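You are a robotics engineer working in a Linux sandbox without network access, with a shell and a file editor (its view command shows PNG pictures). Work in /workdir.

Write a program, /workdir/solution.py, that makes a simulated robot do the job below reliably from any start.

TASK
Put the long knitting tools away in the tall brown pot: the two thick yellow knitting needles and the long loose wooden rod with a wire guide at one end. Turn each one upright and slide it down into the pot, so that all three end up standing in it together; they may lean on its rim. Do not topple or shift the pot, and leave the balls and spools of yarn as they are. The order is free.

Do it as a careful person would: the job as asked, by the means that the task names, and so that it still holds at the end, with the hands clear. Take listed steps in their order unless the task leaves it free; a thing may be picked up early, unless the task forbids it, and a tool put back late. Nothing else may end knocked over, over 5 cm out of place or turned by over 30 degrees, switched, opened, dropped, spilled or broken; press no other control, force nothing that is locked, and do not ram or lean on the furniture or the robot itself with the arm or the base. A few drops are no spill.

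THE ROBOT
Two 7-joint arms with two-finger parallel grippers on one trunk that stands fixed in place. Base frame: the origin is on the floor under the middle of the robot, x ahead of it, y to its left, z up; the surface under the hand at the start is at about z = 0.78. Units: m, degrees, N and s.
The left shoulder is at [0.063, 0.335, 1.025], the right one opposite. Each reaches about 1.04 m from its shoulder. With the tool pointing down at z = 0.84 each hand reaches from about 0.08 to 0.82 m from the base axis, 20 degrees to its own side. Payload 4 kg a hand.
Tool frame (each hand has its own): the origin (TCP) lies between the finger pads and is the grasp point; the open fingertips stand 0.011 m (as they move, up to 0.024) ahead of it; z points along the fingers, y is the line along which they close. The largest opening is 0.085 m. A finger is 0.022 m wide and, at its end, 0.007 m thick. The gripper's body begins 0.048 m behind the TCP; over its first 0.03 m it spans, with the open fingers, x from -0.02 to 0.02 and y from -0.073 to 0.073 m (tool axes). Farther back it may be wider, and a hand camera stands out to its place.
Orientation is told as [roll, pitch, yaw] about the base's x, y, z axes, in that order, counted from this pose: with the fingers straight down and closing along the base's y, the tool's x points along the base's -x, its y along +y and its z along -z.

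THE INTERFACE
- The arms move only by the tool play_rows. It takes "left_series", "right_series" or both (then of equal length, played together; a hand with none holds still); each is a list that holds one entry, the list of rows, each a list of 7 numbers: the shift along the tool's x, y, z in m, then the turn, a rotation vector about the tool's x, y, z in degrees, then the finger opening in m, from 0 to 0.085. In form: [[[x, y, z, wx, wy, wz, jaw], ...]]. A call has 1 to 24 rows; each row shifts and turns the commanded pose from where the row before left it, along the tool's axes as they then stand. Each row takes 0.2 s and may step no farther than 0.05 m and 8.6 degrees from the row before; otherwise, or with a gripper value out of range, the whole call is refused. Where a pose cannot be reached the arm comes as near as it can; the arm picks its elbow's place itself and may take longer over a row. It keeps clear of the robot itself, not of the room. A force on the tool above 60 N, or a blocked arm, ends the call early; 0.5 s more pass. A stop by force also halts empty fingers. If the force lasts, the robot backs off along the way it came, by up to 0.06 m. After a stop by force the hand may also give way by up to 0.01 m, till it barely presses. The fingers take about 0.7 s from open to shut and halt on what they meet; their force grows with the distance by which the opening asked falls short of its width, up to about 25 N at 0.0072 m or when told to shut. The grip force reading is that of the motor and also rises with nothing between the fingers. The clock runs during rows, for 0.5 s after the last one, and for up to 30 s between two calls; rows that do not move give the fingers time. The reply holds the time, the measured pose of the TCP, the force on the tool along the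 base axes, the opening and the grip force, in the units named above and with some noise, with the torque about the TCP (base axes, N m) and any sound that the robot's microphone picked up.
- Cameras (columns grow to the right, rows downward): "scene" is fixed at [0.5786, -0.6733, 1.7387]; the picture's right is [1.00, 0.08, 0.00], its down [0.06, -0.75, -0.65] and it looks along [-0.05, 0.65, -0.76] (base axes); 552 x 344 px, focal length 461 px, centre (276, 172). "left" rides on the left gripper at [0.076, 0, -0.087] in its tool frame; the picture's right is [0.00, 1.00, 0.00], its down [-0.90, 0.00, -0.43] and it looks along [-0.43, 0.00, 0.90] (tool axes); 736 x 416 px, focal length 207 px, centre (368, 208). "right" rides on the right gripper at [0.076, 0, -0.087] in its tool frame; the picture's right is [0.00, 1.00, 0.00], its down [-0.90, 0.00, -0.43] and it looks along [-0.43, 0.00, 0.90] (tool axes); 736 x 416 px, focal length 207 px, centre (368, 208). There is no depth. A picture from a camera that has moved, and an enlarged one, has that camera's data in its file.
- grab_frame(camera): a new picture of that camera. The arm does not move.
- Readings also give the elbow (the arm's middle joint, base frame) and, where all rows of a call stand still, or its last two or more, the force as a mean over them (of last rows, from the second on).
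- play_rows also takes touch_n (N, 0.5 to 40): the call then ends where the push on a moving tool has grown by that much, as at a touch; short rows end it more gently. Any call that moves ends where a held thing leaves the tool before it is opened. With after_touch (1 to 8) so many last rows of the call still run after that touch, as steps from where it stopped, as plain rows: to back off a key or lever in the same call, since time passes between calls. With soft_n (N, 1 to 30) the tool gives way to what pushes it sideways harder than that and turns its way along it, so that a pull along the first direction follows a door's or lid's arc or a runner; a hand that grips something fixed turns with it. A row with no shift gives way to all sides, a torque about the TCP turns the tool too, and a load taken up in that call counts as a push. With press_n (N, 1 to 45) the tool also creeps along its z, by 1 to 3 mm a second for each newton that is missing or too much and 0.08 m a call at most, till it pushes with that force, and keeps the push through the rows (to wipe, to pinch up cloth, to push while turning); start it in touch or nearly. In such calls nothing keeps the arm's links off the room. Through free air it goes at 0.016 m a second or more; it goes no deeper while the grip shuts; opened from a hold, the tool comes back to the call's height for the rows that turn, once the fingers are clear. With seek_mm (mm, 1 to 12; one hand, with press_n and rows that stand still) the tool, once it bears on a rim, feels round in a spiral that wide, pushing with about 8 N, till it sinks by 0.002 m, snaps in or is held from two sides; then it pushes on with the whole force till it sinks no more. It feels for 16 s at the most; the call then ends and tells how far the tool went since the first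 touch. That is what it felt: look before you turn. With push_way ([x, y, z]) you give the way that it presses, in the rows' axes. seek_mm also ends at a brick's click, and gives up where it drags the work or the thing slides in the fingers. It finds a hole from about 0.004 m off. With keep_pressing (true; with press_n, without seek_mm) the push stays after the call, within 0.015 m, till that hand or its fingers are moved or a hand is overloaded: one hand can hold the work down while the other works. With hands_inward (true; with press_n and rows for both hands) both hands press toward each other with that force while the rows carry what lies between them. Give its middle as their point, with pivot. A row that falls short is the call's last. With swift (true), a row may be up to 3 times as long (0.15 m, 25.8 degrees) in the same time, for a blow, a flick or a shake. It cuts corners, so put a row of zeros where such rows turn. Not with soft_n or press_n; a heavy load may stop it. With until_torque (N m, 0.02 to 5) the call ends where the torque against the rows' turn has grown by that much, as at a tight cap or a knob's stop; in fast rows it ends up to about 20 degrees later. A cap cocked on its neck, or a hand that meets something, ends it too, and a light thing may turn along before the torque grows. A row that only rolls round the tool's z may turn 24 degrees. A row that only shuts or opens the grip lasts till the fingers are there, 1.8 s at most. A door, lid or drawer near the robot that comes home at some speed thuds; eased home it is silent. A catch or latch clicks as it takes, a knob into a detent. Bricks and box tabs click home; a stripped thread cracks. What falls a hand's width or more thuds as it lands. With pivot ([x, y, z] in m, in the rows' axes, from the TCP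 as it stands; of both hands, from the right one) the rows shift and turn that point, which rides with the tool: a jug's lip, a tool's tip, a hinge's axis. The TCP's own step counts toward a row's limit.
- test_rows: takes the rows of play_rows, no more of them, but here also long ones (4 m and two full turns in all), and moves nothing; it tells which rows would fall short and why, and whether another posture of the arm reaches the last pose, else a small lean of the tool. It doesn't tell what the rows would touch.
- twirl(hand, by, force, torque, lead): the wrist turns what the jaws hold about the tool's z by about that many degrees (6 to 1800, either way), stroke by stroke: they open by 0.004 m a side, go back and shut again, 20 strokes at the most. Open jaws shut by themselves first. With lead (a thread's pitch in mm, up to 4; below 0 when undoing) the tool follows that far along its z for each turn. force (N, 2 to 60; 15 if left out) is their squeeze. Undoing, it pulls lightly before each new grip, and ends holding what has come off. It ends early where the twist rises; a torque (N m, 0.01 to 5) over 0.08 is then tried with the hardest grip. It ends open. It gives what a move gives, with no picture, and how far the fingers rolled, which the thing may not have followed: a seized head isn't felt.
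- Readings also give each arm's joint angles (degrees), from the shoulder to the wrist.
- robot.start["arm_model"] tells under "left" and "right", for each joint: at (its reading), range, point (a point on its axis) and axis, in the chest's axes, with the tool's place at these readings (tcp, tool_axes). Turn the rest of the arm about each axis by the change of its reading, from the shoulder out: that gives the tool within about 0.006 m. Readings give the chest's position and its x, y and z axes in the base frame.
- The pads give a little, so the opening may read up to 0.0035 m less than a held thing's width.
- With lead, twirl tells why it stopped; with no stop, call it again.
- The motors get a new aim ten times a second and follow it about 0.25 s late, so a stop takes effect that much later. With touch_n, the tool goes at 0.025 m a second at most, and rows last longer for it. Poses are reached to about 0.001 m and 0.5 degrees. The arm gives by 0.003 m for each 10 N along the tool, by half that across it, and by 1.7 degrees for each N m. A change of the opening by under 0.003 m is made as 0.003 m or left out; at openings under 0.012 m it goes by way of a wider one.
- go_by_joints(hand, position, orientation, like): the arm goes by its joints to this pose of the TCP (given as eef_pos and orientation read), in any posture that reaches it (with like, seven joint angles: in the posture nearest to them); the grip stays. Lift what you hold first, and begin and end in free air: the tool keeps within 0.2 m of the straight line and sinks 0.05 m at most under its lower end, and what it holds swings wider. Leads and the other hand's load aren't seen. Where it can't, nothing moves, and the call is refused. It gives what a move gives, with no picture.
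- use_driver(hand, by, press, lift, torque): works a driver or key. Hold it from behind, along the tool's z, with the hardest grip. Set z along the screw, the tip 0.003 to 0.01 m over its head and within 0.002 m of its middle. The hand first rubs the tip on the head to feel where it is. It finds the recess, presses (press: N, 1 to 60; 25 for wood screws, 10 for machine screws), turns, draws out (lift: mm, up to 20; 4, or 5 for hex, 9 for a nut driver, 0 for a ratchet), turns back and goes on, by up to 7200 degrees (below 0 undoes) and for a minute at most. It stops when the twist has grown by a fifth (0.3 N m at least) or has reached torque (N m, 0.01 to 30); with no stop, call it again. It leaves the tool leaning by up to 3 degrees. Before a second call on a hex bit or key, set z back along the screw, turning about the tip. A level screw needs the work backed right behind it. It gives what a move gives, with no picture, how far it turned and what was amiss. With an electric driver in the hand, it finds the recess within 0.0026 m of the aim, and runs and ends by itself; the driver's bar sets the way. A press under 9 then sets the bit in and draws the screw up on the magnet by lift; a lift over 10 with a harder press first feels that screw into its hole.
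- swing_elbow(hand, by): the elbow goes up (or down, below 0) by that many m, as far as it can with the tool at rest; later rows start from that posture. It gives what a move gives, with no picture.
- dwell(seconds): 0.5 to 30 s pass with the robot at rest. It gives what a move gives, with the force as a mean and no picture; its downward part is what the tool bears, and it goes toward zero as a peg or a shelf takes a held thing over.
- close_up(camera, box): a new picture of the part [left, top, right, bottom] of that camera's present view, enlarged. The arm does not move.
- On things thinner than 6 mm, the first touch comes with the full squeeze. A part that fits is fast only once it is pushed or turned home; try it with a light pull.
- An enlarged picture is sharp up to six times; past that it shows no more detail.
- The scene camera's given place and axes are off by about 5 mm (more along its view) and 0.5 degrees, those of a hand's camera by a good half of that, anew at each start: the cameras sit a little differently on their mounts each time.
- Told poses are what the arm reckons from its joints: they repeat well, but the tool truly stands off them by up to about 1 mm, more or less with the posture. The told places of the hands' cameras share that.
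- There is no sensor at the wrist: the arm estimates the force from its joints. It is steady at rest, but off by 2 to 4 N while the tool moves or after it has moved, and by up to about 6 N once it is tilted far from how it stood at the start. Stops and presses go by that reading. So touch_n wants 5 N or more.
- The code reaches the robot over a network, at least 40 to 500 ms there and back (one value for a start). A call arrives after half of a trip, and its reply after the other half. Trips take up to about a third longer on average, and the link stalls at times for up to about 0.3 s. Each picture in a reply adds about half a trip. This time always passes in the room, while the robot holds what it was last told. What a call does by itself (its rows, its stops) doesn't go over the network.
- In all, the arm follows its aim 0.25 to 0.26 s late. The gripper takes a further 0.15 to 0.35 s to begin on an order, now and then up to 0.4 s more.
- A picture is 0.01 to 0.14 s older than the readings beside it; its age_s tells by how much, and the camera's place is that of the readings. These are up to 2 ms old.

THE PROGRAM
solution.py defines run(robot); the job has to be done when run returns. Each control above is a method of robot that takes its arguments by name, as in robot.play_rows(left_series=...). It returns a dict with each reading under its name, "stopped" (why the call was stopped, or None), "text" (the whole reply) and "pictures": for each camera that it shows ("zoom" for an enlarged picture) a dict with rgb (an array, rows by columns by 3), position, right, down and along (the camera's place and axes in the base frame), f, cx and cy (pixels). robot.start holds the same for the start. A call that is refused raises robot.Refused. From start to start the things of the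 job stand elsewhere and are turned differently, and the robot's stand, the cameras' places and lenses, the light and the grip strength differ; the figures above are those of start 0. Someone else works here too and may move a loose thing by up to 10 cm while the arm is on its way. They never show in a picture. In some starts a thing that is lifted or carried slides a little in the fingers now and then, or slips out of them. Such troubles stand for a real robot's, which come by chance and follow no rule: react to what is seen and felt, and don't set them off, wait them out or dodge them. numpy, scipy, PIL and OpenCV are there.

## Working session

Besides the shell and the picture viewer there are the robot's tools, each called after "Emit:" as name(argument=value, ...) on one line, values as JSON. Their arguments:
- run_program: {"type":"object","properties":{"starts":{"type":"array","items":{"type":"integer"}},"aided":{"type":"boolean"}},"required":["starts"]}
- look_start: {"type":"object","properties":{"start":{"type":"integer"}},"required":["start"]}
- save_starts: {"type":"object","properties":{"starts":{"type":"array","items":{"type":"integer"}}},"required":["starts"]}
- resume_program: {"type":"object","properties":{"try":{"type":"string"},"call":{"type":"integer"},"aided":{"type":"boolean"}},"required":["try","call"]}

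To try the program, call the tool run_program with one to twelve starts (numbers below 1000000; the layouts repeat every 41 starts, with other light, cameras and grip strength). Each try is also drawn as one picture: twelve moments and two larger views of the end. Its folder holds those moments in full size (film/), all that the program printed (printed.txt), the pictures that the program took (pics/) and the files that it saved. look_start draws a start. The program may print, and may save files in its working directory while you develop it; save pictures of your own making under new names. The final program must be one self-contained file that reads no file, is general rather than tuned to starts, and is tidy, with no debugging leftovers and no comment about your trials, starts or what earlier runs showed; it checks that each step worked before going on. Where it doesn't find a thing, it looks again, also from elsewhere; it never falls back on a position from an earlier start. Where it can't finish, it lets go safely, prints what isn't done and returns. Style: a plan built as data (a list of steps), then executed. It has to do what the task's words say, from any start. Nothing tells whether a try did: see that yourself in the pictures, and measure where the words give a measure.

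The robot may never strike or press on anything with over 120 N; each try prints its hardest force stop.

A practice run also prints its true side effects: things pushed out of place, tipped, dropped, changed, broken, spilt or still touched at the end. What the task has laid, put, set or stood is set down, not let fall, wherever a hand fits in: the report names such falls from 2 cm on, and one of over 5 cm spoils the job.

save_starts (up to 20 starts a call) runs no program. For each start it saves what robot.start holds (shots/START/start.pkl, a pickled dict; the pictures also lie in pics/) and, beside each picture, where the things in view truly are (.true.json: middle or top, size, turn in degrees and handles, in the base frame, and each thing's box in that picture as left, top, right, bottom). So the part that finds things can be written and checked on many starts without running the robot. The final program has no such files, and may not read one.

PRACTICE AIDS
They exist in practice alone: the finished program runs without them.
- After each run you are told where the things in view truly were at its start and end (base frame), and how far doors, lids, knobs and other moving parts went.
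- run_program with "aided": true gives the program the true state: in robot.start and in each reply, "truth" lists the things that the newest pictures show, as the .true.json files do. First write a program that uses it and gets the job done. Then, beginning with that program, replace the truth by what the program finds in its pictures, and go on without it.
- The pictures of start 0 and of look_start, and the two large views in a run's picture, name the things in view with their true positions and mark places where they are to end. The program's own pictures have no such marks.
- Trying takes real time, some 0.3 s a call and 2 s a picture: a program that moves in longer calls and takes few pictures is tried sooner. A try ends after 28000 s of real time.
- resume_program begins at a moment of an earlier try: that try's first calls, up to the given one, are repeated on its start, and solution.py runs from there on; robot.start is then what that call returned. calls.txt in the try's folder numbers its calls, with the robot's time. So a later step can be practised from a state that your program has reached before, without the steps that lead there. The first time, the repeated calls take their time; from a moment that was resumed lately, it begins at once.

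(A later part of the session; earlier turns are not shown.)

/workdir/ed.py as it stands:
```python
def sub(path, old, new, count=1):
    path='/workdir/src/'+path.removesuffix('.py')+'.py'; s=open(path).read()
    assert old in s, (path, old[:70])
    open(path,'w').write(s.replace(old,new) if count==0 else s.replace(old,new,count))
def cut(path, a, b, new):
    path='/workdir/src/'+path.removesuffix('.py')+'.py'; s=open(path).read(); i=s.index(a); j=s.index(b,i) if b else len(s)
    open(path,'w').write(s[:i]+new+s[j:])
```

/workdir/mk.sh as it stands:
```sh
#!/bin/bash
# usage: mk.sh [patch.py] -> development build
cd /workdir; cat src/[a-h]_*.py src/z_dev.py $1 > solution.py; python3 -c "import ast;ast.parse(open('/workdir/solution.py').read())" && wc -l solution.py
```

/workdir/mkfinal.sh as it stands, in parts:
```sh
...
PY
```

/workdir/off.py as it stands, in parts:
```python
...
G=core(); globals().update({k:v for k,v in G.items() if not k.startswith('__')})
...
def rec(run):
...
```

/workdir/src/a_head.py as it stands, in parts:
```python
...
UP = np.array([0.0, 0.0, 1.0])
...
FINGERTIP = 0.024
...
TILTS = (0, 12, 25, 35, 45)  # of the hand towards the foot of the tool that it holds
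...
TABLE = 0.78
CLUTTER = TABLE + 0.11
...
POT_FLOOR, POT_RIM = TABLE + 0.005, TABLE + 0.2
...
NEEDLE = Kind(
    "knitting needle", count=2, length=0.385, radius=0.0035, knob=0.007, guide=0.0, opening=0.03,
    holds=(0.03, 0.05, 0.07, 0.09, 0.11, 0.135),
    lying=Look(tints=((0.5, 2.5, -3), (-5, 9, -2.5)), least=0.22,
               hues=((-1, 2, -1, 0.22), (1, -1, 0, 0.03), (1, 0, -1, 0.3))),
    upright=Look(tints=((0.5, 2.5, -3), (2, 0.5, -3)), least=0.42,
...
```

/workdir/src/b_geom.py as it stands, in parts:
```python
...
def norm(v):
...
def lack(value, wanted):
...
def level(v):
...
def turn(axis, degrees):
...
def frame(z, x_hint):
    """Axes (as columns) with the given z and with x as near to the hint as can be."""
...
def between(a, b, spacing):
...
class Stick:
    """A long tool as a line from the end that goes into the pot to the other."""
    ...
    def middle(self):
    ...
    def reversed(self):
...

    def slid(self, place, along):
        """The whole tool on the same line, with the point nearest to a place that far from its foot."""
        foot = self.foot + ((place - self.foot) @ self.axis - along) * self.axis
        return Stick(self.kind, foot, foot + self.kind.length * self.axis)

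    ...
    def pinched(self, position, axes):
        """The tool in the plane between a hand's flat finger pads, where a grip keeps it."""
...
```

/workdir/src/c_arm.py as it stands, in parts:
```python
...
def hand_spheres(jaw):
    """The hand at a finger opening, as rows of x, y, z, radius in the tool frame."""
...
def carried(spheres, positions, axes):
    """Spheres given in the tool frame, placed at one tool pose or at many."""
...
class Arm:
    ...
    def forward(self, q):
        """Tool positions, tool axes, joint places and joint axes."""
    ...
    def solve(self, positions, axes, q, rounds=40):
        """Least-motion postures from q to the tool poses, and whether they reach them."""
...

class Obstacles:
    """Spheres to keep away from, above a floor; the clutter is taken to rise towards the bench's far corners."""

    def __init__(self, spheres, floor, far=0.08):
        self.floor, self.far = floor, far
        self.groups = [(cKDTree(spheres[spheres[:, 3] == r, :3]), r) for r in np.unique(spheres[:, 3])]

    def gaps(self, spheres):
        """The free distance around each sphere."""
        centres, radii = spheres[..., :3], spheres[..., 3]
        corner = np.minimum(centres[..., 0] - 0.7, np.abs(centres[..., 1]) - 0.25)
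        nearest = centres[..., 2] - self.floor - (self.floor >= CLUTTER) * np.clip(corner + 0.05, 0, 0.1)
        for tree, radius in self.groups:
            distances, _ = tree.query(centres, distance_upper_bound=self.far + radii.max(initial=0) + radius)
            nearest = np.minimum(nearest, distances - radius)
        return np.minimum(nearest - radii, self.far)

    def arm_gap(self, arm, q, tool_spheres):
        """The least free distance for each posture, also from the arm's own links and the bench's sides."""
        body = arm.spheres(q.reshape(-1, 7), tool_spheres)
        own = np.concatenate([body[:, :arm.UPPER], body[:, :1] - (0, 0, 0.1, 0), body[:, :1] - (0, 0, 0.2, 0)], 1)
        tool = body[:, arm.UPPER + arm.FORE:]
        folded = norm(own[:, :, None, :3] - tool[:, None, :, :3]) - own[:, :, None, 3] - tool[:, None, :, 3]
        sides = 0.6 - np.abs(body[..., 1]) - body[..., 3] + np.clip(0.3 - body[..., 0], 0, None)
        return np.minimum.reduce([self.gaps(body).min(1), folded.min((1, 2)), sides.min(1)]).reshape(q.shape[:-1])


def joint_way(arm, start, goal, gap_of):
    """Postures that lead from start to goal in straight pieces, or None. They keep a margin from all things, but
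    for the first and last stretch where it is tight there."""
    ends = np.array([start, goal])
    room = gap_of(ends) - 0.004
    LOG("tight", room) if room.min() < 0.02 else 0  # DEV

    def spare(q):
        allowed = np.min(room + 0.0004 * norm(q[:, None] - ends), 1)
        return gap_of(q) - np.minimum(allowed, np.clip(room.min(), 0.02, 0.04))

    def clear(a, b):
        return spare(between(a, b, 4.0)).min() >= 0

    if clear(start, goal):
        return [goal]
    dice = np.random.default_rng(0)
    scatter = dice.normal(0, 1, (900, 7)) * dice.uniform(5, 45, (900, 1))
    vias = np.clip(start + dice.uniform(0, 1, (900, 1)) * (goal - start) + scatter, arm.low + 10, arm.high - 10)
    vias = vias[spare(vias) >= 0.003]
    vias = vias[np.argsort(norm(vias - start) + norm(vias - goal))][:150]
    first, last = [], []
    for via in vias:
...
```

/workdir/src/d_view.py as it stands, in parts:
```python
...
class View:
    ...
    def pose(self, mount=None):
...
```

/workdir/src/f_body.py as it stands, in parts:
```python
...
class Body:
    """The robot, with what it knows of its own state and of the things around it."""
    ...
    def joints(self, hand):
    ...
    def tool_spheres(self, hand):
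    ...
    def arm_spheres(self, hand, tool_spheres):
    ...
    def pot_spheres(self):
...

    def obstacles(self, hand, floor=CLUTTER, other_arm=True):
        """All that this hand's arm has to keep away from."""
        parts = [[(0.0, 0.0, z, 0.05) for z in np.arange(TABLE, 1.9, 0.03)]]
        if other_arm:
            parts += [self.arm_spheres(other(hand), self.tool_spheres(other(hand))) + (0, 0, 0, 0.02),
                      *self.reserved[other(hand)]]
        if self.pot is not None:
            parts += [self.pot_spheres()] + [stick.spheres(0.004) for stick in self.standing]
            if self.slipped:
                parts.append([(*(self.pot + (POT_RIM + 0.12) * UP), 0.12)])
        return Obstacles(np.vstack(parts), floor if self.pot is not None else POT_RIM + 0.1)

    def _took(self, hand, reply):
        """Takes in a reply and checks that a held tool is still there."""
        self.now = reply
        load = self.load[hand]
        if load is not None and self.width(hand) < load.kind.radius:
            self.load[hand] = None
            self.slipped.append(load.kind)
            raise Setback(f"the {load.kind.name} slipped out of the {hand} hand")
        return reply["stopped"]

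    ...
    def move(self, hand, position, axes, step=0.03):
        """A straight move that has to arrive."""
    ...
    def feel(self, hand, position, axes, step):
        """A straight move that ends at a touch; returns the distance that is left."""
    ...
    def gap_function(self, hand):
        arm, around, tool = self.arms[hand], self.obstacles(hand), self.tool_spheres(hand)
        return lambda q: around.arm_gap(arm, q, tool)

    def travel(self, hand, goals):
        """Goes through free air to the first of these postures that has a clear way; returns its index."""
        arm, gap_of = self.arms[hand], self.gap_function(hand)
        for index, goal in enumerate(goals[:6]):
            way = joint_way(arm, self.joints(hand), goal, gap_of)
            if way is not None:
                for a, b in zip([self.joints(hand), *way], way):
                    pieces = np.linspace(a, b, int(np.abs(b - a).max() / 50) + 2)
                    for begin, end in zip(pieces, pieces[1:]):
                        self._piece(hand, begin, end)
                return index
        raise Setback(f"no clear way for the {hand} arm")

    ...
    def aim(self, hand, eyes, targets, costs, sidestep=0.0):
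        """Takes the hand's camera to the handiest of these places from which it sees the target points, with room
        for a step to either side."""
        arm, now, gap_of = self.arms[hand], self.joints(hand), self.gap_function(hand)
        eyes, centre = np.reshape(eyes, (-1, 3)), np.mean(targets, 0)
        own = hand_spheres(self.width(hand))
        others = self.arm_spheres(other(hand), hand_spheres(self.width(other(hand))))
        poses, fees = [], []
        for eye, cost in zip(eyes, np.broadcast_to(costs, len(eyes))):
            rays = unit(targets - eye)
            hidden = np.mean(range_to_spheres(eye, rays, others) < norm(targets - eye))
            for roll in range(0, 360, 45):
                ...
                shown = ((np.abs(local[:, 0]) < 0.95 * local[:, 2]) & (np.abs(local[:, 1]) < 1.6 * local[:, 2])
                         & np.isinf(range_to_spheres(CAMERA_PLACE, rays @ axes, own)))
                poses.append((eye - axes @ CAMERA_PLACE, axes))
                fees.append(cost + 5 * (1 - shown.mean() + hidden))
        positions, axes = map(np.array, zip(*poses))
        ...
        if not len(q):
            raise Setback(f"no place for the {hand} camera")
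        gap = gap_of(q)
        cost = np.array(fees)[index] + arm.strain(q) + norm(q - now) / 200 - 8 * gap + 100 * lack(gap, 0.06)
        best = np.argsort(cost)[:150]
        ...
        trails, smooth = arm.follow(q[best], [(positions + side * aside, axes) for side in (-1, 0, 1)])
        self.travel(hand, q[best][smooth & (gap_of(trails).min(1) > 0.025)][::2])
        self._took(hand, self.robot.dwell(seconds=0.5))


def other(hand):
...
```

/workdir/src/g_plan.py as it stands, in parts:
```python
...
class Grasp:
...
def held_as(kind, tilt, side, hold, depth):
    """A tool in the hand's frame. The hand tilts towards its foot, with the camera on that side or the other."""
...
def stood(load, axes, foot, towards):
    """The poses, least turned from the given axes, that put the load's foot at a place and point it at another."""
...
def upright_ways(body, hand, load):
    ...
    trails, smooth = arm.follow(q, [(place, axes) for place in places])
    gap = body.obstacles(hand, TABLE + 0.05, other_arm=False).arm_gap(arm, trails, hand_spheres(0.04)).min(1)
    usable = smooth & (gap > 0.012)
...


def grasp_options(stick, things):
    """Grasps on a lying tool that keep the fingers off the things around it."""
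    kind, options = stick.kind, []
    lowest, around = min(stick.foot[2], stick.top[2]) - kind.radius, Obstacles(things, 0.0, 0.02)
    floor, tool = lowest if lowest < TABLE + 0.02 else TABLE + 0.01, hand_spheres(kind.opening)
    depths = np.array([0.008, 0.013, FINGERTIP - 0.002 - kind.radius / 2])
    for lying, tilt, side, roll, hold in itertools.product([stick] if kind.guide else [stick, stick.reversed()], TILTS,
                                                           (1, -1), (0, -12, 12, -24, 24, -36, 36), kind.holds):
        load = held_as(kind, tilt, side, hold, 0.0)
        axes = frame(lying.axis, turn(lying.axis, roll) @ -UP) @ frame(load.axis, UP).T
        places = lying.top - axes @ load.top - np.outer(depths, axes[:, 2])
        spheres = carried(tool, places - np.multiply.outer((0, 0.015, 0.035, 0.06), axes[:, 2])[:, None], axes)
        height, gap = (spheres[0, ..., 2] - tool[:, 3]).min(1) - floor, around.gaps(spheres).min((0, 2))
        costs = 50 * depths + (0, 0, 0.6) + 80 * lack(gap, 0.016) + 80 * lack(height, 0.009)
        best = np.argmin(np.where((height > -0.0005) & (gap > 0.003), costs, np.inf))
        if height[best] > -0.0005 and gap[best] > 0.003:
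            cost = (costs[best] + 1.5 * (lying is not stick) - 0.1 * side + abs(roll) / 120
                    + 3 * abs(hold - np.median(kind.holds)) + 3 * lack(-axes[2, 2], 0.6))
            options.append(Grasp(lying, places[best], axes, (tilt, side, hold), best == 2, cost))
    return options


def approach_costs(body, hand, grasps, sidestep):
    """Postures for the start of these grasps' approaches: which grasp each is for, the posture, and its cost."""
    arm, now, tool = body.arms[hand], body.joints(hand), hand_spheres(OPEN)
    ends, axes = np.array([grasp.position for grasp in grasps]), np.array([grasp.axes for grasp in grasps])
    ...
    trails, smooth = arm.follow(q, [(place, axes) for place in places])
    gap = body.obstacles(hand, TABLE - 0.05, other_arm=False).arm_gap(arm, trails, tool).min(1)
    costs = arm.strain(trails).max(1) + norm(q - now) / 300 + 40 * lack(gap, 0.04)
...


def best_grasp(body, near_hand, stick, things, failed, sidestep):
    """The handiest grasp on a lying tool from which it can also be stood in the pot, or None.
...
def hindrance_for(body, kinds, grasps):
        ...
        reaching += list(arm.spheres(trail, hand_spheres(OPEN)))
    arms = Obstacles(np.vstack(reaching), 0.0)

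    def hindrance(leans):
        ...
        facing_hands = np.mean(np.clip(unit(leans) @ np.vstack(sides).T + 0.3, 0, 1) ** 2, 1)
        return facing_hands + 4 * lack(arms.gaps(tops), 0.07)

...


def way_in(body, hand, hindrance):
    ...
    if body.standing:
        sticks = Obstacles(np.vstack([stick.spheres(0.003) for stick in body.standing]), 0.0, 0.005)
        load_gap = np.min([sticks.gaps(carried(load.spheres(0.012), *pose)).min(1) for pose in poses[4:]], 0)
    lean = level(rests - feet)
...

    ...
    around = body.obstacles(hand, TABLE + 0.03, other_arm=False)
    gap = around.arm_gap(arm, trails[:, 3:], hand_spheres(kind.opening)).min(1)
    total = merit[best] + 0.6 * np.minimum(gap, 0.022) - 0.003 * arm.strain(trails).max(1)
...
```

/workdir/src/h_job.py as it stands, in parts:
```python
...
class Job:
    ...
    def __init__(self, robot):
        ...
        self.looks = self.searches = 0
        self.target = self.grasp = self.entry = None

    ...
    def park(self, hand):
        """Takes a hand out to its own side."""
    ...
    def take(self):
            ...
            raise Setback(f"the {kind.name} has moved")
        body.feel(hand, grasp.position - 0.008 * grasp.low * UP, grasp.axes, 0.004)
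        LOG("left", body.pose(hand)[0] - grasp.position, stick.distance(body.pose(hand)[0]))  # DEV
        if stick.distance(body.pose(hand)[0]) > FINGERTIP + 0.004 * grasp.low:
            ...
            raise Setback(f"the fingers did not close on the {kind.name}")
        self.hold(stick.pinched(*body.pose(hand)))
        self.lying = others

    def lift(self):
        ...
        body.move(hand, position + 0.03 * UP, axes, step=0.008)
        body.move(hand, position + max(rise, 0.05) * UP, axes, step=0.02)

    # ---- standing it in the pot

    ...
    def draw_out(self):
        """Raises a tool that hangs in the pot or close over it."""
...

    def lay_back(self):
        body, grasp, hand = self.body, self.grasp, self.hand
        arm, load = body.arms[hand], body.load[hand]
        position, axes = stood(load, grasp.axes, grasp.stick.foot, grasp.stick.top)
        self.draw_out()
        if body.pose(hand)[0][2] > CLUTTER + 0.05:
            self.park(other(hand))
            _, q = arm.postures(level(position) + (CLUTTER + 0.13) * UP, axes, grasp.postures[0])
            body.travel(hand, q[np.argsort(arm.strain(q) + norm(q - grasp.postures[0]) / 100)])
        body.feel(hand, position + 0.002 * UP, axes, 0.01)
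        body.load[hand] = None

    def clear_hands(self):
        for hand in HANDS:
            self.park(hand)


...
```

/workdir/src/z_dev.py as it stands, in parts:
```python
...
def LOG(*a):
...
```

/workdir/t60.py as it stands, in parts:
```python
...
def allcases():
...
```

View /workdir/v61.png

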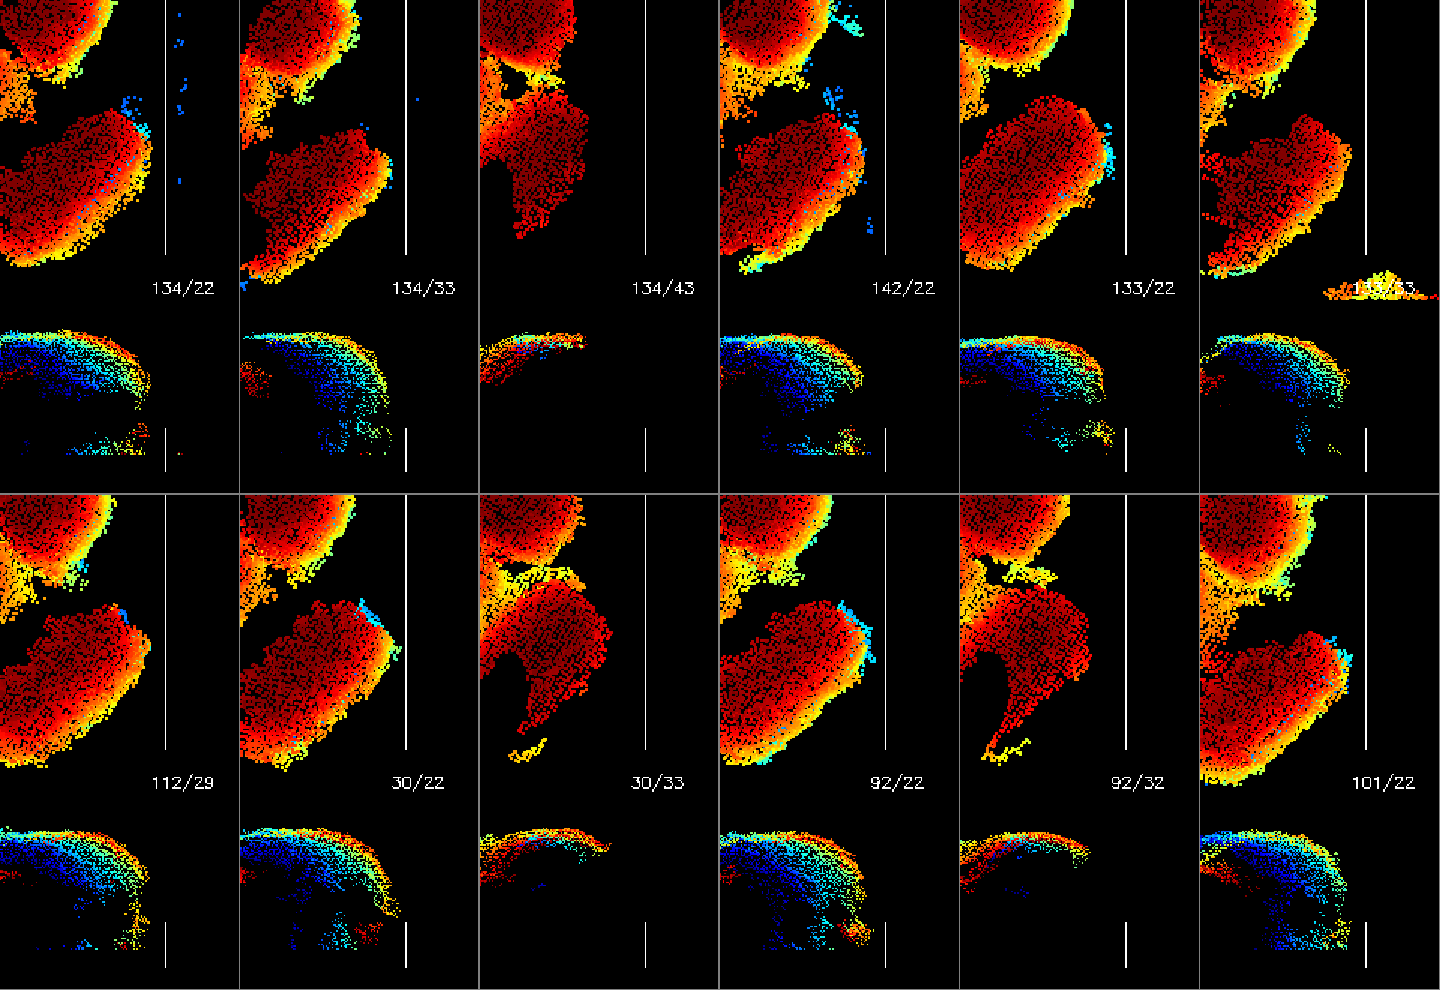

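```bash
cd /workdir && cp -r src src_bak6 && cat > e_i.py <<'EOF'
from ed import *
cut('c_arm', 'class Obstacles:', '    if clear(start, goal):', '''class Obstacles:
    """Sets of spheres to keep away from, above a floor; the clutter is taken to rise at the bench's far corners."""

    def __init__(self, sets, floor, far=0.08):
        self.floor, self.far = floor, far
        self.sets = [[(cKDTree(spheres[spheres[:, 3] == r, :3]), r) for r in np.unique(spheres[:, 3])]
                     for spheres in sets]

    def gaps(self, spheres):
        """The free distances around each sphere: from the floor, then from each set."""
        centres, radii = spheres[..., :3], spheres[..., 3]
        corner = np.minimum(centres[..., 0] - 0.7, np.abs(centres[..., 1]) - 0.25)
        nearest = [centres[..., 2] - self.floor - (self.floor >= CLUTTER) * np.clip(corner + 0.05, 0, 0.1)]
        reach = self.far + radii.max(initial=0)
        for trees in self.sets:
            distances = [tree.query(centres, distance_upper_bound=reach + radius)[0] - radius for tree, radius in trees]
            nearest.append(functools.reduce(np.minimum, distances, np.full(radii.shape, reach)))
        return np.minimum(np.stack(nearest, -1) - radii[..., None], self.far)

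    def arm_gaps(self, arm, q, tool_spheres):
        """The free distances around the arm in each posture; also those from its own links and the bench's sides."""
        body = arm.spheres(q.reshape(-1, 7), tool_spheres)
        own = np.concatenate([body[:, :arm.UPPER], body[:, :1] - (0, 0, 0.1, 0), body[:, :1] - (0, 0, 0.2, 0)], 1)
        tool = body[:, arm.UPPER + arm.FORE:]
        folded = norm(own[:, :, None, :3] - tool[:, None, :, :3]) - own[:, :, None, 3] - tool[:, None, :, 3]
        sides = 0.6 - np.abs(body[..., 1]) - body[..., 3] + np.clip(0.3 - body[..., 0], 0, None)
        gaps = np.column_stack([self.gaps(body).min(1), folded.min((1, 2)), sides.min(1)])
        return gaps.reshape(*q.shape[:-1], gaps.shape[1])


def joint_way(arm, start, goal, gaps_of):
    """Postures that lead from start to goal in straight pieces, or None. They keep a margin from each sort of
    obstacle, but for the first and last stretch where that sort is near already."""
    ends = np.array([start, goal])
    room = gaps_of(ends) - 0.004
    LOG("tight", *room) if room[:, 1:].min() < 0.02 else 0  # DEV

    def spare(q):
        allowed = np.min(room + 0.0004 * norm(q[:, None] - ends)[..., None], 1)
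        return np.min(gaps_of(q) - np.minimum(allowed, margins), 1)

    def clear(a, b):
        return spare(between(a, b, 4.0)).min() >= 0

''')
sub('c_arm', '''    room = gaps_of(ends) - 0.004
''', '''    room = gaps_of(ends) - 0.004
    margins = np.clip(room.min(0), 0.02, 0.04)
''')
cut('f_body', '    def obstacles(self', '    def _took(', '''    def obstacles(self, hand, floor=CLUTTER, other_arm=True):
        """All that this hand's arm has to keep away from: the rest of the robot, and the pot with what is in it."""
        robot, pot = [[(0.0, 0.0, z, 0.05) for z in np.arange(TABLE, 1.9, 0.03)]], [np.zeros((0, 4))]
        if other_arm:
            robot += [self.arm_spheres(other(hand), self.tool_spheres(other(hand))) + (0, 0, 0, 0.02),
                      *self.reserved[other(hand)]]
        if self.pot is not None:
            pot += [self.pot_spheres()] + [stick.spheres(0.004) for stick in self.standing]
            if self.slipped:
                pot.append([(*(self.pot + (POT_RIM + 0.12) * UP), 0.12)])
        return Obstacles([np.vstack(robot), np.vstack(pot)], floor if self.pot is not None else POT_RIM + 0.1)

''')
sub('f_body', "return lambda q: around.arm_gap(arm, q, tool)", "return lambda q: around.arm_gaps(arm, q, tool)")
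sub('f_body', '''arm, gap_of = self.arms[hand], self.gap_function(hand)''', '''arm, gaps_of = self.arms[hand], self.gap_function(hand)''')
sub('f_body', "joint_way(arm, self.joints(hand), goal, gap_of)", "joint_way(arm, self.joints(hand), goal, gaps_of)")
sub('f_body', "arm, now, gap_of = ", "arm, now, gaps_of = ")
sub('f_body', "gap = gap_of(q)\n", "gap = gaps_of(q).min(1)\n")
sub('f_body', "gap_of(trails).min(1) > 0.025", "gaps_of(trails).min((1, 2)) > 0.025")
sub('g_plan', ".arm_gap(arm, trails, hand_spheres(0.04)).min(1)", ".arm_gaps(arm, trails, hand_spheres(0.04)).min((1, 2))")
sub('g_plan', ".arm_gap(arm, trails, tool).min(1)", ".arm_gaps(arm, trails, tool).min((1, 2))")
sub('g_plan', "around.arm_gap(arm, trails[:, 3:], hand_spheres(kind.opening)).min(1)", "around.arm_gaps(arm, trails[:, 3:], hand_spheres(kind.opening)).min((1, 2))")
sub('g_plan', "Obstacles(np.vstack(reaching), 0.0)", "Obstacles([np.vstack(reaching)], 0.0)")
sub('g_plan', "lack(arms.gaps(tops), 0.07)", "lack(arms.gaps(tops).min(1), 0.07)")
sub('g_plan', "Obstacles(np.vstack([stick.spheres(0.003) for stick in body.standing]), 0.0, 0.005)", "Obstacles([stick.spheres(0.003) for stick in body.standing], 0.0, 0.005)")
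sub('g_plan', "load.spheres(0.012), *pose)).min(1) for", "load.spheres(0.012), *pose)).min((1, 2)) for")
cut('g_plan', 'def grasp_options(', 'def approach_costs(', '''def grasp_options(stick, things):
    """Grasps on a lying tool that keep the fingers off the things around it, if need be a little off its middle."""
    kind, options = stick.kind, []
    lowest, around = min(stick.foot[2], stick.top[2]) - kind.radius, Obstacles([things], 0.0, 0.016)
    floor, tool = lowest if lowest < TABLE + 0.02 else TABLE + 0.01, hand_spheres(kind.opening)
    deepest = FINGERTIP - 0.002 - kind.radius / 2
    depths, asides = np.array(list(itertools.product((0.008, 0.013, deepest), (0, -0.006, 0.006)))).T
    fees = 50 * depths + 1.5 * (depths == deepest) + 70 * np.abs(asides)
    for lying, tilt, side, roll, hold in itertools.product([stick] if kind.guide else [stick, stick.reversed()], TILTS,
                                                           (1, -1), (0, -12, 12, -24, 24, -36, 36), kind.holds):
        load = held_as(kind, tilt, side, hold, 0.0)
        axes = frame(lying.axis, turn(lying.axis, roll) @ -UP) @ frame(load.axis, UP).T
        places = lying.top - axes @ load.top - np.outer(depths, axes[:, 2]) + np.outer(asides, axes[:, 1])
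        spheres = carried(tool, places - np.multiply.outer((0, 0.015, 0.035, 0.06), axes[:, 2])[:, None], axes)
        height, gap = (spheres[0, ..., 2] - tool[:, 3]).min(1) - floor, around.gaps(spheres).min((0, 2, 3))
        costs = fees + 80 * lack(gap, 0.016) + 80 * lack(height, 0.009)
        best = np.argmin(np.where((height > -0.0005) & (gap > 0.003), costs, np.inf))
        if height[best] > -0.0005 and gap[best] > 0.003:
            cost = (costs[best] + 1.5 * (lying is not stick) - 0.1 * side + abs(roll) / 120
                    + 3 * abs(hold - np.median(kind.holds)) + 3 * lack(-axes[2, 2], 0.6))
            options.append(Grasp(lying, places[best], axes, (tilt, side, hold), depths[best] == deepest, cost))
    return options


''')
EOF
python3 e_i.py && cat > t62.py <<'EOF'
from t60 import *
out=[]; G['LOG']=lambda *a: out.append(a)
C=list(allcases())[int(sys.argv[1])::2]
for r,n,b,s,th in C:
    t=time.time(); g=best_grasp(b,'right',s,[th],[],0.0)
    if g is None: print(r,n,None); continue
    roll=np.degrees(np.arcsin(frame(s.axis,-UP)[:,1]@g.axes[:,2]/np.cos(np.radians(g.style[0]))))
    gap=Obstacles([th],0.0).gaps(carried(hand_spheres(.03),g.position,g.axes)).min()
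    print(r,n,*out[-1][1:-1],'roll %.0f aside %.3f gap %.3f t %.1f'%(roll,(g.position-s.top)@g.axes[:,1],gap,time.time()-t),flush=True)
EOF
python3 t62.py 0 > o55a.txt 2>&1 & python3 t62.py 1 > o55b.txt 2>&1; wait; cat o55a.txt o55b.txt
```

```text
022_start134 22 right (25, 1, 0.03) low down 0.74 own 4.41 total 5.25 roll -12 aside -0.006 gap 0.008 t 4.7
022_start134 43 right (35, 1, 0.09)  down 0.57 own 1.41 total 1.86 roll -24 aside 0.000 gap 0.013 t 4.8
022_start133 22 right (25, 1, 0.135)  down 0.59 own 1.6 total 3.49 roll -36 aside 0.000 gap 0.006 t 4.3
022_start112 29 right (35, 1, 0.135)  down 0.48 own 2.08 total 2.97 roll -36 aside -0.000 gap 0.004 t 4.0
021_start30 33 right (25, 1, 0.07)  down 0.61 own 2.39 total 3.65 roll -36 aside -0.006 gap 0.011 t 4.8
021_start92 32 right (35, 1, 0.07)  down 0.58 own 2.38 total 3.75 roll -24 aside 0.000 gap 0.006 t 4.6
022_start96 22 right (35, 1, 0.135)  down 0.48 own 2.34 total 2.85 roll -36 aside -0.000 gap 0.004 t 4.4
022_start91 22 right (25, 1, 0.135)  down 0.59 own 0.98 total 1.7 roll -36 aside -0.000 gap 0.013 t 5.4
022_start134 33 right (45, 1, 0.135)  down 0.36 own 3.16 total 4.21 roll -36 aside 0.006 gap 0.003 t 5.0
022_start142 22 right (25, 1, 0.05) low down 0.6 own 4.86 total 5.25 roll -36 aside -0.006 gap 0.004 t 4.1
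022_start133 33 right (25, 1, 0.135)  down 0.67 own 2.18 total 3.18 roll -24 aside 0.006 gap 0.005 t 4.8
021_start30 22 right (35, 1, 0.135)  down 0.49 own 2.74 total 4.32 roll -36 aside 0.006 gap 0.004 t 3.5
021_start92 22 right (25, 1, 0.11) low down 0.6 own 3.82 total 5.31 roll -36 aside 0.000 gap 0.003 t 3.4
021_start101 22 right (45, 1, 0.135)  down 0.37 own 2.31 total 3.19 roll -36 aside -0.000 gap 0.005 t 4.5
017_start29 22 right (35, 1, 0.135)  down 0.49 own 2.62 total 3.74 roll -36 aside 0.006 gap 0.005 t 4.1
022_start84 22 right (25, 1, 0.135)  down 0.6 own 1.02 total 2.49 roll -36 aside -0.000 gap 0.017 t 5.5
```

```bash
cd /workdir && cat > e_j.py <<'EOF'
from ed import *
sub('b_geom', '''    def slid(self, place, along):
        """The whole tool on the same line, with the point nearest to a place that far from its foot."""
        foot = self.foot + ((place - self.foot) @ self.axis - along) * self.axis
''', '''    def nearest(self, place):
        """The point of the tool's line that is nearest to a place."""
        return self.foot + (place - self.foot) @ self.axis * self.axis

    def slid(self, place, along):
        """The whole tool on the same line, with the point nearest to a place that far from its foot."""
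        foot = self.nearest(place) - along * self.axis
''')
sub('h_job', '''        body.feel(hand, grasp.position - 0.008 * grasp.low * UP, grasp.axes, 0.004)
''', '''        aside = np.clip((seen.nearest(grasp.position) - stick.nearest(grasp.position)) @ grasp.axes[:, 1], -0.004, 0.004)
        body.feel(hand, grasp.position + aside * grasp.axes[:, 1] - 0.008 * grasp.low * UP, grasp.axes, 0.004)
''')
sub('h_job', '''        aside = np.clip((seen.nearest(grasp.position) - stick.nearest(grasp.position)) @ grasp.axes[:, 1], -0.004, 0.004)
        body.feel(hand, grasp.position + aside * grasp.axes[:, 1] - 0.008 * grasp.low * UP, grasp.axes, 0.004)
''', '''        across, error = grasp.axes[:, 1], seen.nearest(grasp.position) - stick.nearest(grasp.position)
        goal = grasp.position + np.clip(error @ across, -0.004, 0.004) * across - 0.008 * grasp.low * UP
        body.feel(hand, goal, grasp.axes, 0.004)
''')
sub('h_job', "LOG(\"left\", body.pose(hand)[0] - grasp.position,", "LOG(\"left\", round(error @ across, 4), body.pose(hand)[0] - grasp.position,")
sub('h_job', '''        body.move(hand, position + max(rise, 0.05) * UP, axes, step=0.02)
''', '''        body.move(hand, position + max(rise, 0.05) * UP, axes, step=0.02)
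        self.lifted = body.joints(hand)
''')
sub('h_job', "self.target = self.grasp = self.entry = None", "self.target = self.grasp = self.lifted = self.entry = None")
sub('h_job', '''        self.hold(stick.pinched(*body.pose(hand)))
        self.lying = others
''', '''        self.hold(stick.pinched(*body.pose(hand)))
        self.lying, self.lifted = others, None
''')
cut('h_job', '    def lay_back(self):', '    def clear_hands', '''    def lay_back(self):
        """Returns to the posture in which the tool was lifted, and feels its way down from there."""
        body, grasp, hand = self.body, self.grasp, self.hand
        position, axes = stood(body.load[hand], grasp.axes, grasp.stick.foot, grasp.stick.top)
        if self.lifted is not None:
            self.draw_out()
            with contextlib.suppress(Setback):
                self.park(other(hand))
            arm = body.arms[hand]
            above = level(position) + arm.forward(self.lifted)[0][0, 2] * UP
            body.travel(hand, [arm.solve(above, axes, self.lifted)[0][0], self.lifted])
        body.feel(hand, position + 0.002 * UP, axes, 0.01)
        body.load[hand] = None

''')
EOF
python3 e_j.py && ./mkfinal.sh && ./mk.sh && cat > t63.py <<'EOF'
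from off import *
V,rb=rec('022_start133')
b=Body(rb); b.pot=np.array([0.492,-0.2588,0]); b.now=V[29].now
A2=Stick(NEEDLE,np.array([0.476,-0.269,0.797]),np.array([0.575,-0.257,1.168])); b.standing=[A2]
arm=b.arms['right']; goal=np.array([-16.7173,47.364,-6.9182,72.589,-60.8632,55.9475,77.0111])
g=b.gap_function('right'); t=time.time(); way=joint_way(arm,b.joints('right'),goal,g); print(way,time.time()-t)
for a,c in zip([b.joints('right'),*way],way):
    qs=between(a,c,6); print(g(qs).min(0))
EOF
python3 t63.py; cat pf1.py pfa.py
```

```text
1765 lines; longest 120
unused: []
leftovers: []
1818 solution.py
[array([ -7.411,   8.844,   4.533,  74.569, -42.326,  61.865,  45.096]), array([-16.717,  47.364,  -6.918,  72.589, -60.863,  55.947,  77.011])] 0.3195676803588867
[0.077 0.08  0.054 0.209 0.065]
[-0.025  0.08   0.046  0.229  0.081]
def PATCH(job):
    body = job.body
    seed = int(np.asarray(body.robot.start["pictures"]["left"]["rgb"]).astype(np.int64).sum()) % 100000
    dice = np.random.default_rng(seed)
    names = FAULTS
    fault = names[int(dice.integers(0, len(names)))]
    which = int(dice.integers(0, 3)) if WHICH is None else WHICH
    LOG("FAULT", fault, which); print("FAULT", fault, which)
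    state = dict(done=False)
    def due():
        if not state['done'] and len(body.standing) == which:
            state['done'] = True; LOG("FAULT NOW", fault, body.now['clock']); return True
    def drop(hand):
        row = lambda w: [0, 0, 0, 0, 0, 0, w]
        body.robot.play_rows(**{hand + "_series": [[row(0.05)] * 4]})
        body._took(hand, body.robot.play_rows(**{hand + "_series": [[row(0.0)] * 4]}))
    def after(name, action):
        old = getattr(job, name)
        def new(*a):
            r = old(*a)
            if due(): action()
            return r
        new.__name__ = name; setattr(job, name, new)
    shift = dice.uniform(0.04, 0.1) * heading(dice.uniform(0, 360))
    if fault == 'lift': after('lift', lambda: drop(job.hand))
    if fault == 'hover': after('carry', lambda: drop(job.hand))
    if fault == 'carry':
        old = body._piece
        def piece(hand, a, b):
            old(hand, a, b)
            if body.load[hand] is not None and due(): drop(hand)
        body._piece = piece
    if fault == 'pot':
        def act():
            body.pot = body.pot + shift; body.standing = [s.moved(shift) for s in body.standing]; LOG('shift', shift)
        after('lift', act)
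    if fault == 'target':
        def act():
            job.grasp.position = job.grasp.position + shift; job.grasp.stick = job.grasp.stick.moved(shift)
            arm = body.arms[job.hand]; p, a, _, _ = arm.forward(job.grasp.postures)
            job.grasp.postures = arm.solve(p + shift, a, job.grasp.postures)[0]; LOG('shift', shift)
        after('look_closely', act)
    if fault == 'early':
        def act():
            new = job.target.moved(shift); job.lying = [new if s is job.target else s for s in job.lying]
            job.plan_grasp(new, None, STEREO); LOG('shift', shift)
        after('choose', act)
    if fault == 'enter':
        oldg, n = job.glance, dict(k=0)
        def glance():
            r = oldg(); n['k'] += len(body.standing) == which
            if n['k'] == 2 and due(): drop(job.hand)
            return r
        job.glance = glance
FAULTS=['hover','hover','carry','lift','enter']; WHICH=None
```

Emit:
run_program(starts=[133,174,153,175,183,152,132,124,137,143])

```text
start 133: the program ran to its end; ended at 357 s after 195 calls; force stops 0; side effects: none; picture: runs/023_start133/film.png
truly, at the start (base frame, m): thick knitting needle middle [0.914, -0.082, 0.862], turned 137.0 degrees; needle pot middle [0.49, -0.26, 0.88], turned -90.0 degrees; thick knitting needle middle [0.887, -0.103, 0.844], turned -48.0 degrees; thread-guide mast middle [0.376, -0.016, 0.785], turned -65.0 degrees
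truly, at the end (base frame, m): thick knitting needle middle [0.523, -0.247, 0.98], turned -143.0 degrees; needle pot middle [0.49, -0.26, 0.88], turned -90.0 degrees; thick knitting needle middle [0.474, -0.293, 0.979], turned 53.0 degrees; thread-guide mast middle [0.477, -0.251, 0.939], turned 57.0 degrees
truly, parts that move: row key of the counter slides from 0 (shut) to 2 (open) mm: -0 at the start, -0 to -0 on the way, -0 at the end; zero key of the counter slides from 0 (shut) to 2 (open) mm: -0 at the start, -0 to -0 on the way, -0 at the end; ram of the button press slides from 0 (shut) to 48 (open) mm: 0 at the start, 0 to 0 on the way, 0 at the end; kitchen scale tare button slides from 0 (shut) to 2 (open) mm: -0 at the start, -0 to -0 on the way, -0 at the end; lever of the button press turns from 0 (shut) to 62 (open) degrees: -0 at the start, -0 to -0 on the way, -0 at the end
All three tools stand in the pot.

start 174: the program ran to its end; ended at 364 s after 190 calls; force stops 0; side effects: none; picture: runs/023_start174/film.png
truly, at the start (base frame, m): thick knitting needle middle [0.914, -0.082, 0.862], turned 137.0 degrees; needle pot middle [0.49, -0.26, 0.88], turned -90.0 degrees; thick knitting needle middle [0.887, -0.103, 0.844], turned -48.0 degrees; thread-guide mast middle [0.376, -0.016, 0.785], turned -65.0 degrees
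truly, at the end (base frame, m): thick knitting needle middle [0.525, -0.262, 0.979], turned -140.0 degrees; needle pot middle [0.49, -0.26, 0.88], turned -90.0 degrees; thick knitting needle middle [0.486, -0.295, 0.979], turned 69.0 degrees; thread-guide mast middle [0.464, -0.257, 0.939], turned 57.0 degrees
truly, parts that move: row key of the counter slides from 0 (shut) to 2 (open) mm: -0 at the start, -0 to -0 on the way, -0 at the end; zero key of the counter slides from 0 (shut) to 2 (open) mm: -0 at the start, -0 to -0 on the way, -0 at the end; kitchen scale tare button slides from 0 (shut) to 2 (open) mm: -0 at the start, -0 to -0 on the way, -0 at the end; ram of the button press slides from 0 (shut) to 48 (open) mm: 0 at the start, 0 to 0 on the way, 0 at the end; lever of the button press turns from 0 (shut) to 62 (open) degrees: -0 at the start, -0 to -0 on the way, -0 at the end
All three tools stand in the pot.

start 153: the program ran to its end; ended at 416 s after 194 calls; force stops 0; side effects: none; picture: runs/023_start153/film.png
truly, at the start (base frame, m): thick knitting needle middle [0.914, -0.082, 0.862], turned 137.0 degrees; needle pot middle [0.49, -0.26, 0.88], turned -90.0 degrees; thick knitting needle middle [0.887, -0.103, 0.844], turned -48.0 degrees; thread-guide mast middle [0.376, -0.016, 0.785], turned -65.0 degrees
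truly, at the end (base frame, m): thick knitting needle middle [0.524, -0.25, 0.979], turned -143.0 degrees; needle pot middle [0.49, -0.26, 0.88], turned -90.0 degrees; thick knitting needle middle [0.475, -0.292, 0.977], turned 70.0 degrees; thread-guide mast middle [0.474, -0.253, 0.938], turned 55.0 degrees; lever of the button press middle [0.593, 0.632, 1.087], turned to -0.0 degrees (shut 0.0, open 62.0)
truly, parts that move: lever of the button press turns from 0 (shut) to 62 (open) degrees: -0 at the start, -0 to -0 on the way, -0 at the end; row key of the counter slides from 0 (shut) to 2 (open) mm: -0 at the start, -0 to -0 on the way, -0 at the end; zero key of the counter slides from 0 (shut) to 2 (open) mm: -0 at the start, -0 to -0 on the way, -0 at the end; kitchen scale tare button slides from 0 (shut) to 2 (open) mm: -0 at the start, -0 to -0 on the way, -0 at the end; ram of the button press slides from 0 (shut) to 48 (open) mm: 0 at the start, 0 to 0 on the way, 0 at the end
All three tools stand in the pot.

start 175: the program ran to its end; ended at 746 s after 399 calls; force stops 0; side effects: none; picture: runs/023_start175/film.png
truly, at the start (base frame, m): thick knitting needle middle [0.964, 0.118, 0.862], turned 137.0 degrees; needle pot middle [0.54, -0.06, 0.88], turned -90.0 degrees; thick knitting needle middle [0.937, 0.097, 0.844], turned -48.0 degrees; thread-guide mast middle [0.426, 0.184, 0.785], turned -65.0 degrees
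truly, at the end (base frame, m): thick knitting needle middle [0.575, -0.069, 0.978], turned -110.0 degrees; needle pot middle [0.54, -0.06, 0.88], turned -90.0 degrees; thick knitting needle middle [0.555, -0.09, 0.973], turned -79.0 degrees; thread-guide mast middle [0.53, -0.044, 0.943], turned 69.0 degrees
truly, parts that move: kitchen scale tare button slides from 0 (shut) to 2 (open) mm: -0 at the start, -0 to -0 on the way, -0 at the end; iron heat dial turns from 0 (shut) to 270 (open) degrees: 0 at the start, 0 to 0 on the way, 0 at the end
Setback: the knitting needle slipped out of the right hand.
Setback: no grasp on the knitting needle was found.
Setback: the right hand met something near the knitting needle.
Setback: no grasp on the knitting needle was found.
All three tools stand in the pot.

start 183: the program ran to its end; ended at 359 s after 197 calls; force stops 0; side effects: none; picture: runs/023_start183/film.png
truly, at the start (base frame, m): thick knitting needle middle [0.964, 0.068, 0.862], turned 137.0 degrees; needle pot middle [0.54, -0.11, 0.88], turned -90.0 degrees; thick knitting needle middle [0.937, 0.047, 0.844], turned -48.0 degrees; thread-guide mast middle [0.426, 0.134, 0.785], turned -65.0 degrees
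truly, at the end (base frame, m): thick knitting needle middle [0.572, -0.118, 0.974], turned -113.0 degrees; needle pot middle [0.54, -0.11, 0.88], turned -90.0 degrees; thick knitting needle middle [0.575, -0.112, 0.979], turned 123.0 degrees; thread-guide mast middle [0.517, -0.104, 0.943], turned 83.0 degrees; lever of the button press middle [0.643, 0.782, 1.087], turned to -0.0 degrees (shut 0.0, open 62.0)
truly, parts that move: kitchen scale tare button slides from 0 (shut) to 2 (open) mm: -0 at the start, -0 to -0 on the way, -0 at the end; lever of the button press turns from 0 (shut) to 62 (open) degrees: -0 at the start, -0 to -0 on the way, -0 at the end
All three tools stand in the pot.

start 152: the program ran to its end; ended at 433 s after 191 calls; force stops 0; side effects: none; picture: runs/023_start152/film.png
truly, at the start (base frame, m): thick knitting needle middle [0.914, -0.032, 0.862], turned 137.0 degrees; needle pot middle [0.49, -0.21, 0.88], turned -90.0 degrees; thick knitting needle middle [0.887, -0.053, 0.844], turned -48.0 degrees; thread-guide mast middle [0.376, 0.034, 0.785], turned -65.0 degrees
truly, at the end (base frame, m): thick knitting needle middle [0.523, -0.198, 0.978], turned -134.0 degrees; needle pot middle [0.49, -0.21, 0.88], turned -90.0 degrees; thick knitting needle middle [0.474, -0.241, 0.976], turned 53.0 degrees; thread-guide mast middle [0.472, -0.194, 0.939], turned 13.0 degrees; lever of the button press middle [0.593, 0.682, 1.087], turned to -0.0 degrees (shut 0.0, open 62.0); ram of the button press middle [0.65, 0.705, 0.961], slid to 0.0 (shut 0.0, open 0.048)
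truly, parts that move: lever of the button press turns from 0 (shut) to 62 (open) degrees: -0 at the start, -0 to -0 on the way, -0 at the end; ram of the button press slides from 0 (shut) to 48 (open) mm: 0 at the start, 0 to 0 on the way, 0 at the end; kitchen scale tare button slides from 0 (shut) to 2 (open) mm: -0 at the start, -0 to -0 on the way, -0 at the end
All three tools stand in the pot.

start 132: the program ran to its end; ended at 366 s after 208 calls; force stops 0; side effects: none; picture: runs/023_start132/film.png
truly, at the start (base frame, m): thick knitting needle middle [0.864, -0.082, 0.862], turned 137.0 degrees; needle pot middle [0.44, -0.26, 0.88], turned -90.0 degrees; thick knitting needle middle [0.837, -0.103, 0.844], turned -48.0 degrees; thread-guide mast middle [0.326, -0.016, 0.785], turned -65.0 degrees; ball of ladder ribbon middle [0.613, 0.004, 0.833], turned 75.0 degrees
truly, at the end (base frame, m): thick knitting needle middle [0.475, -0.267, 0.979], turned -140.0 degrees; needle pot middle [0.44, -0.26, 0.88], turned -90.0 degrees; thick knitting needle middle [0.413, -0.283, 0.978], turned 63.0 degrees; thread-guide mast middle [0.456, -0.25, 0.942], turned 10.0 degrees
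truly, parts that move: row key of the counter slides from 0 (shut) to 2 (open) mm: -0 at the start, -0 to -0 on the way, -0 at the end; kitchen scale tare button slides from 0 (shut) to 2 (open) mm: -0 at the start, -0 to -0 on the way, -0 at the end; ram of the button press slides from 0 (shut) to 48 (open) mm: 0 at the start, 0 to 0 on the way, 0 at the end; lever of the button press turns from 0 (shut) to 62 (open) degrees: -0 at the start, -0 to -0 on the way, -0 at the end
All three tools stand in the pot.

start 124: the program ran to its end; ended at 376 s after 193 calls; force stops 0; side effects: none; picture: runs/023_start124/film.png
truly, at the start (base frame, m): thick knitting needle middle [0.914, 0.018, 0.862], turned 137.0 degrees; needle pot middle [0.49, -0.16, 0.88], turned -90.0 degrees; thick knitting needle middle [0.887, -0.003, 0.844], turned -48.0 degrees; thread-guide mast middle [0.376, 0.084, 0.785], turned -65.0 degrees
truly, at the end (base frame, m): thick knitting needle middle [0.523, -0.168, 0.975], turned -114.0 degrees; needle pot middle [0.49, -0.16, 0.88], turned -90.0 degrees; thick knitting needle middle [0.489, -0.194, 0.974], turned 40.0 degrees; thread-guide mast middle [0.468, -0.145, 0.937], turned -8.0 degrees; lever of the button press middle [0.593, 0.732, 1.087], turned to -0.0 degrees (shut 0.0, open 62.0)
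truly, parts that move: kitchen scale tare button slides from 0 (shut) to 2 (open) mm: -0 at the start, -0 to -0 on the way, -0 at the end; lever of the button press turns from 0 (shut) to 62 (open) degrees: -0 at the start, -0 to -0 on the way, -0 at the end
All three tools stand in the pot.

start 137: the program ran to its end; ended at 367 s after 195 calls; force stops 0; side effects: none; picture: runs/023_start137/film.png
truly, at the start (base frame, m): thick knitting needle middle [0.914, 0.018, 0.862], turned 137.0 degrees; needle pot middle [0.49, -0.16, 0.88], turned -90.0 degrees; thick knitting needle middle [0.887, -0.003, 0.844], turned -48.0 degrees; thread-guide mast middle [0.376, 0.084, 0.785], turned -65.0 degrees
truly, at the end (base frame, m): thick knitting needle middle [0.525, -0.167, 0.979], turned -127.0 degrees; needle pot middle [0.49, -0.16, 0.88], turned -90.0 degrees; thick knitting needle middle [0.455, -0.168, 0.979], turned 89.0 degrees; thread-guide mast middle [0.483, -0.143, 0.939], turned 8.0 degrees; lever of the button press middle [0.593, 0.732, 1.087], turned to -0.0 degrees (shut 0.0, open 62.0)
truly, parts that move: kitchen scale tare button slides from 0 (shut) to 2 (open) mm: -0 at the start, -0 to -0 on the way, -0 at the end; lever of the button press turns from 0 (shut) to 62 (open) degrees: -0 at the start, -0 to -0 on the way, -0 at the end
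All three tools stand in the pot.

start 143: the program ran to its end; ended at 355 s after 195 calls; force stops 0; side effects: none; picture: runs/023_start143/film.png
truly, at the start (base frame, m): thick knitting needle middle [0.864, 0.068, 0.862], turned 137.0 degrees; needle pot middle [0.44, -0.11, 0.88], turned -90.0 degrees; thick knitting needle middle [0.837, 0.047, 0.844], turned -48.0 degrees; thread-guide mast middle [0.326, 0.134, 0.785], turned -65.0 degrees
truly, at the end (base frame, m): thick knitting needle middle [0.472, -0.123, 0.979], turned -111.0 degrees; needle pot middle [0.44, -0.11, 0.88], turned -90.0 degrees; thick knitting needle middle [0.454, -0.141, 0.974], turned 58.0 degrees; thread-guide mast middle [0.413, -0.109, 0.936], turned 5.0 degrees; lever of the button press middle [0.543, 0.782, 1.087], turned to -0.0 degrees (shut 0.0, open 62.0)
truly, parts that move: kitchen scale tare button slides from 0 (shut) to 2 (open) mm: -0 at the start, -0 to -0 on the way, -0 at the end; lever of the button press turns from 0 (shut) to 62 (open) degrees: -0 at the start, -0 to -0 on the way, -0 at the end
All three tools stand in the pot.
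```

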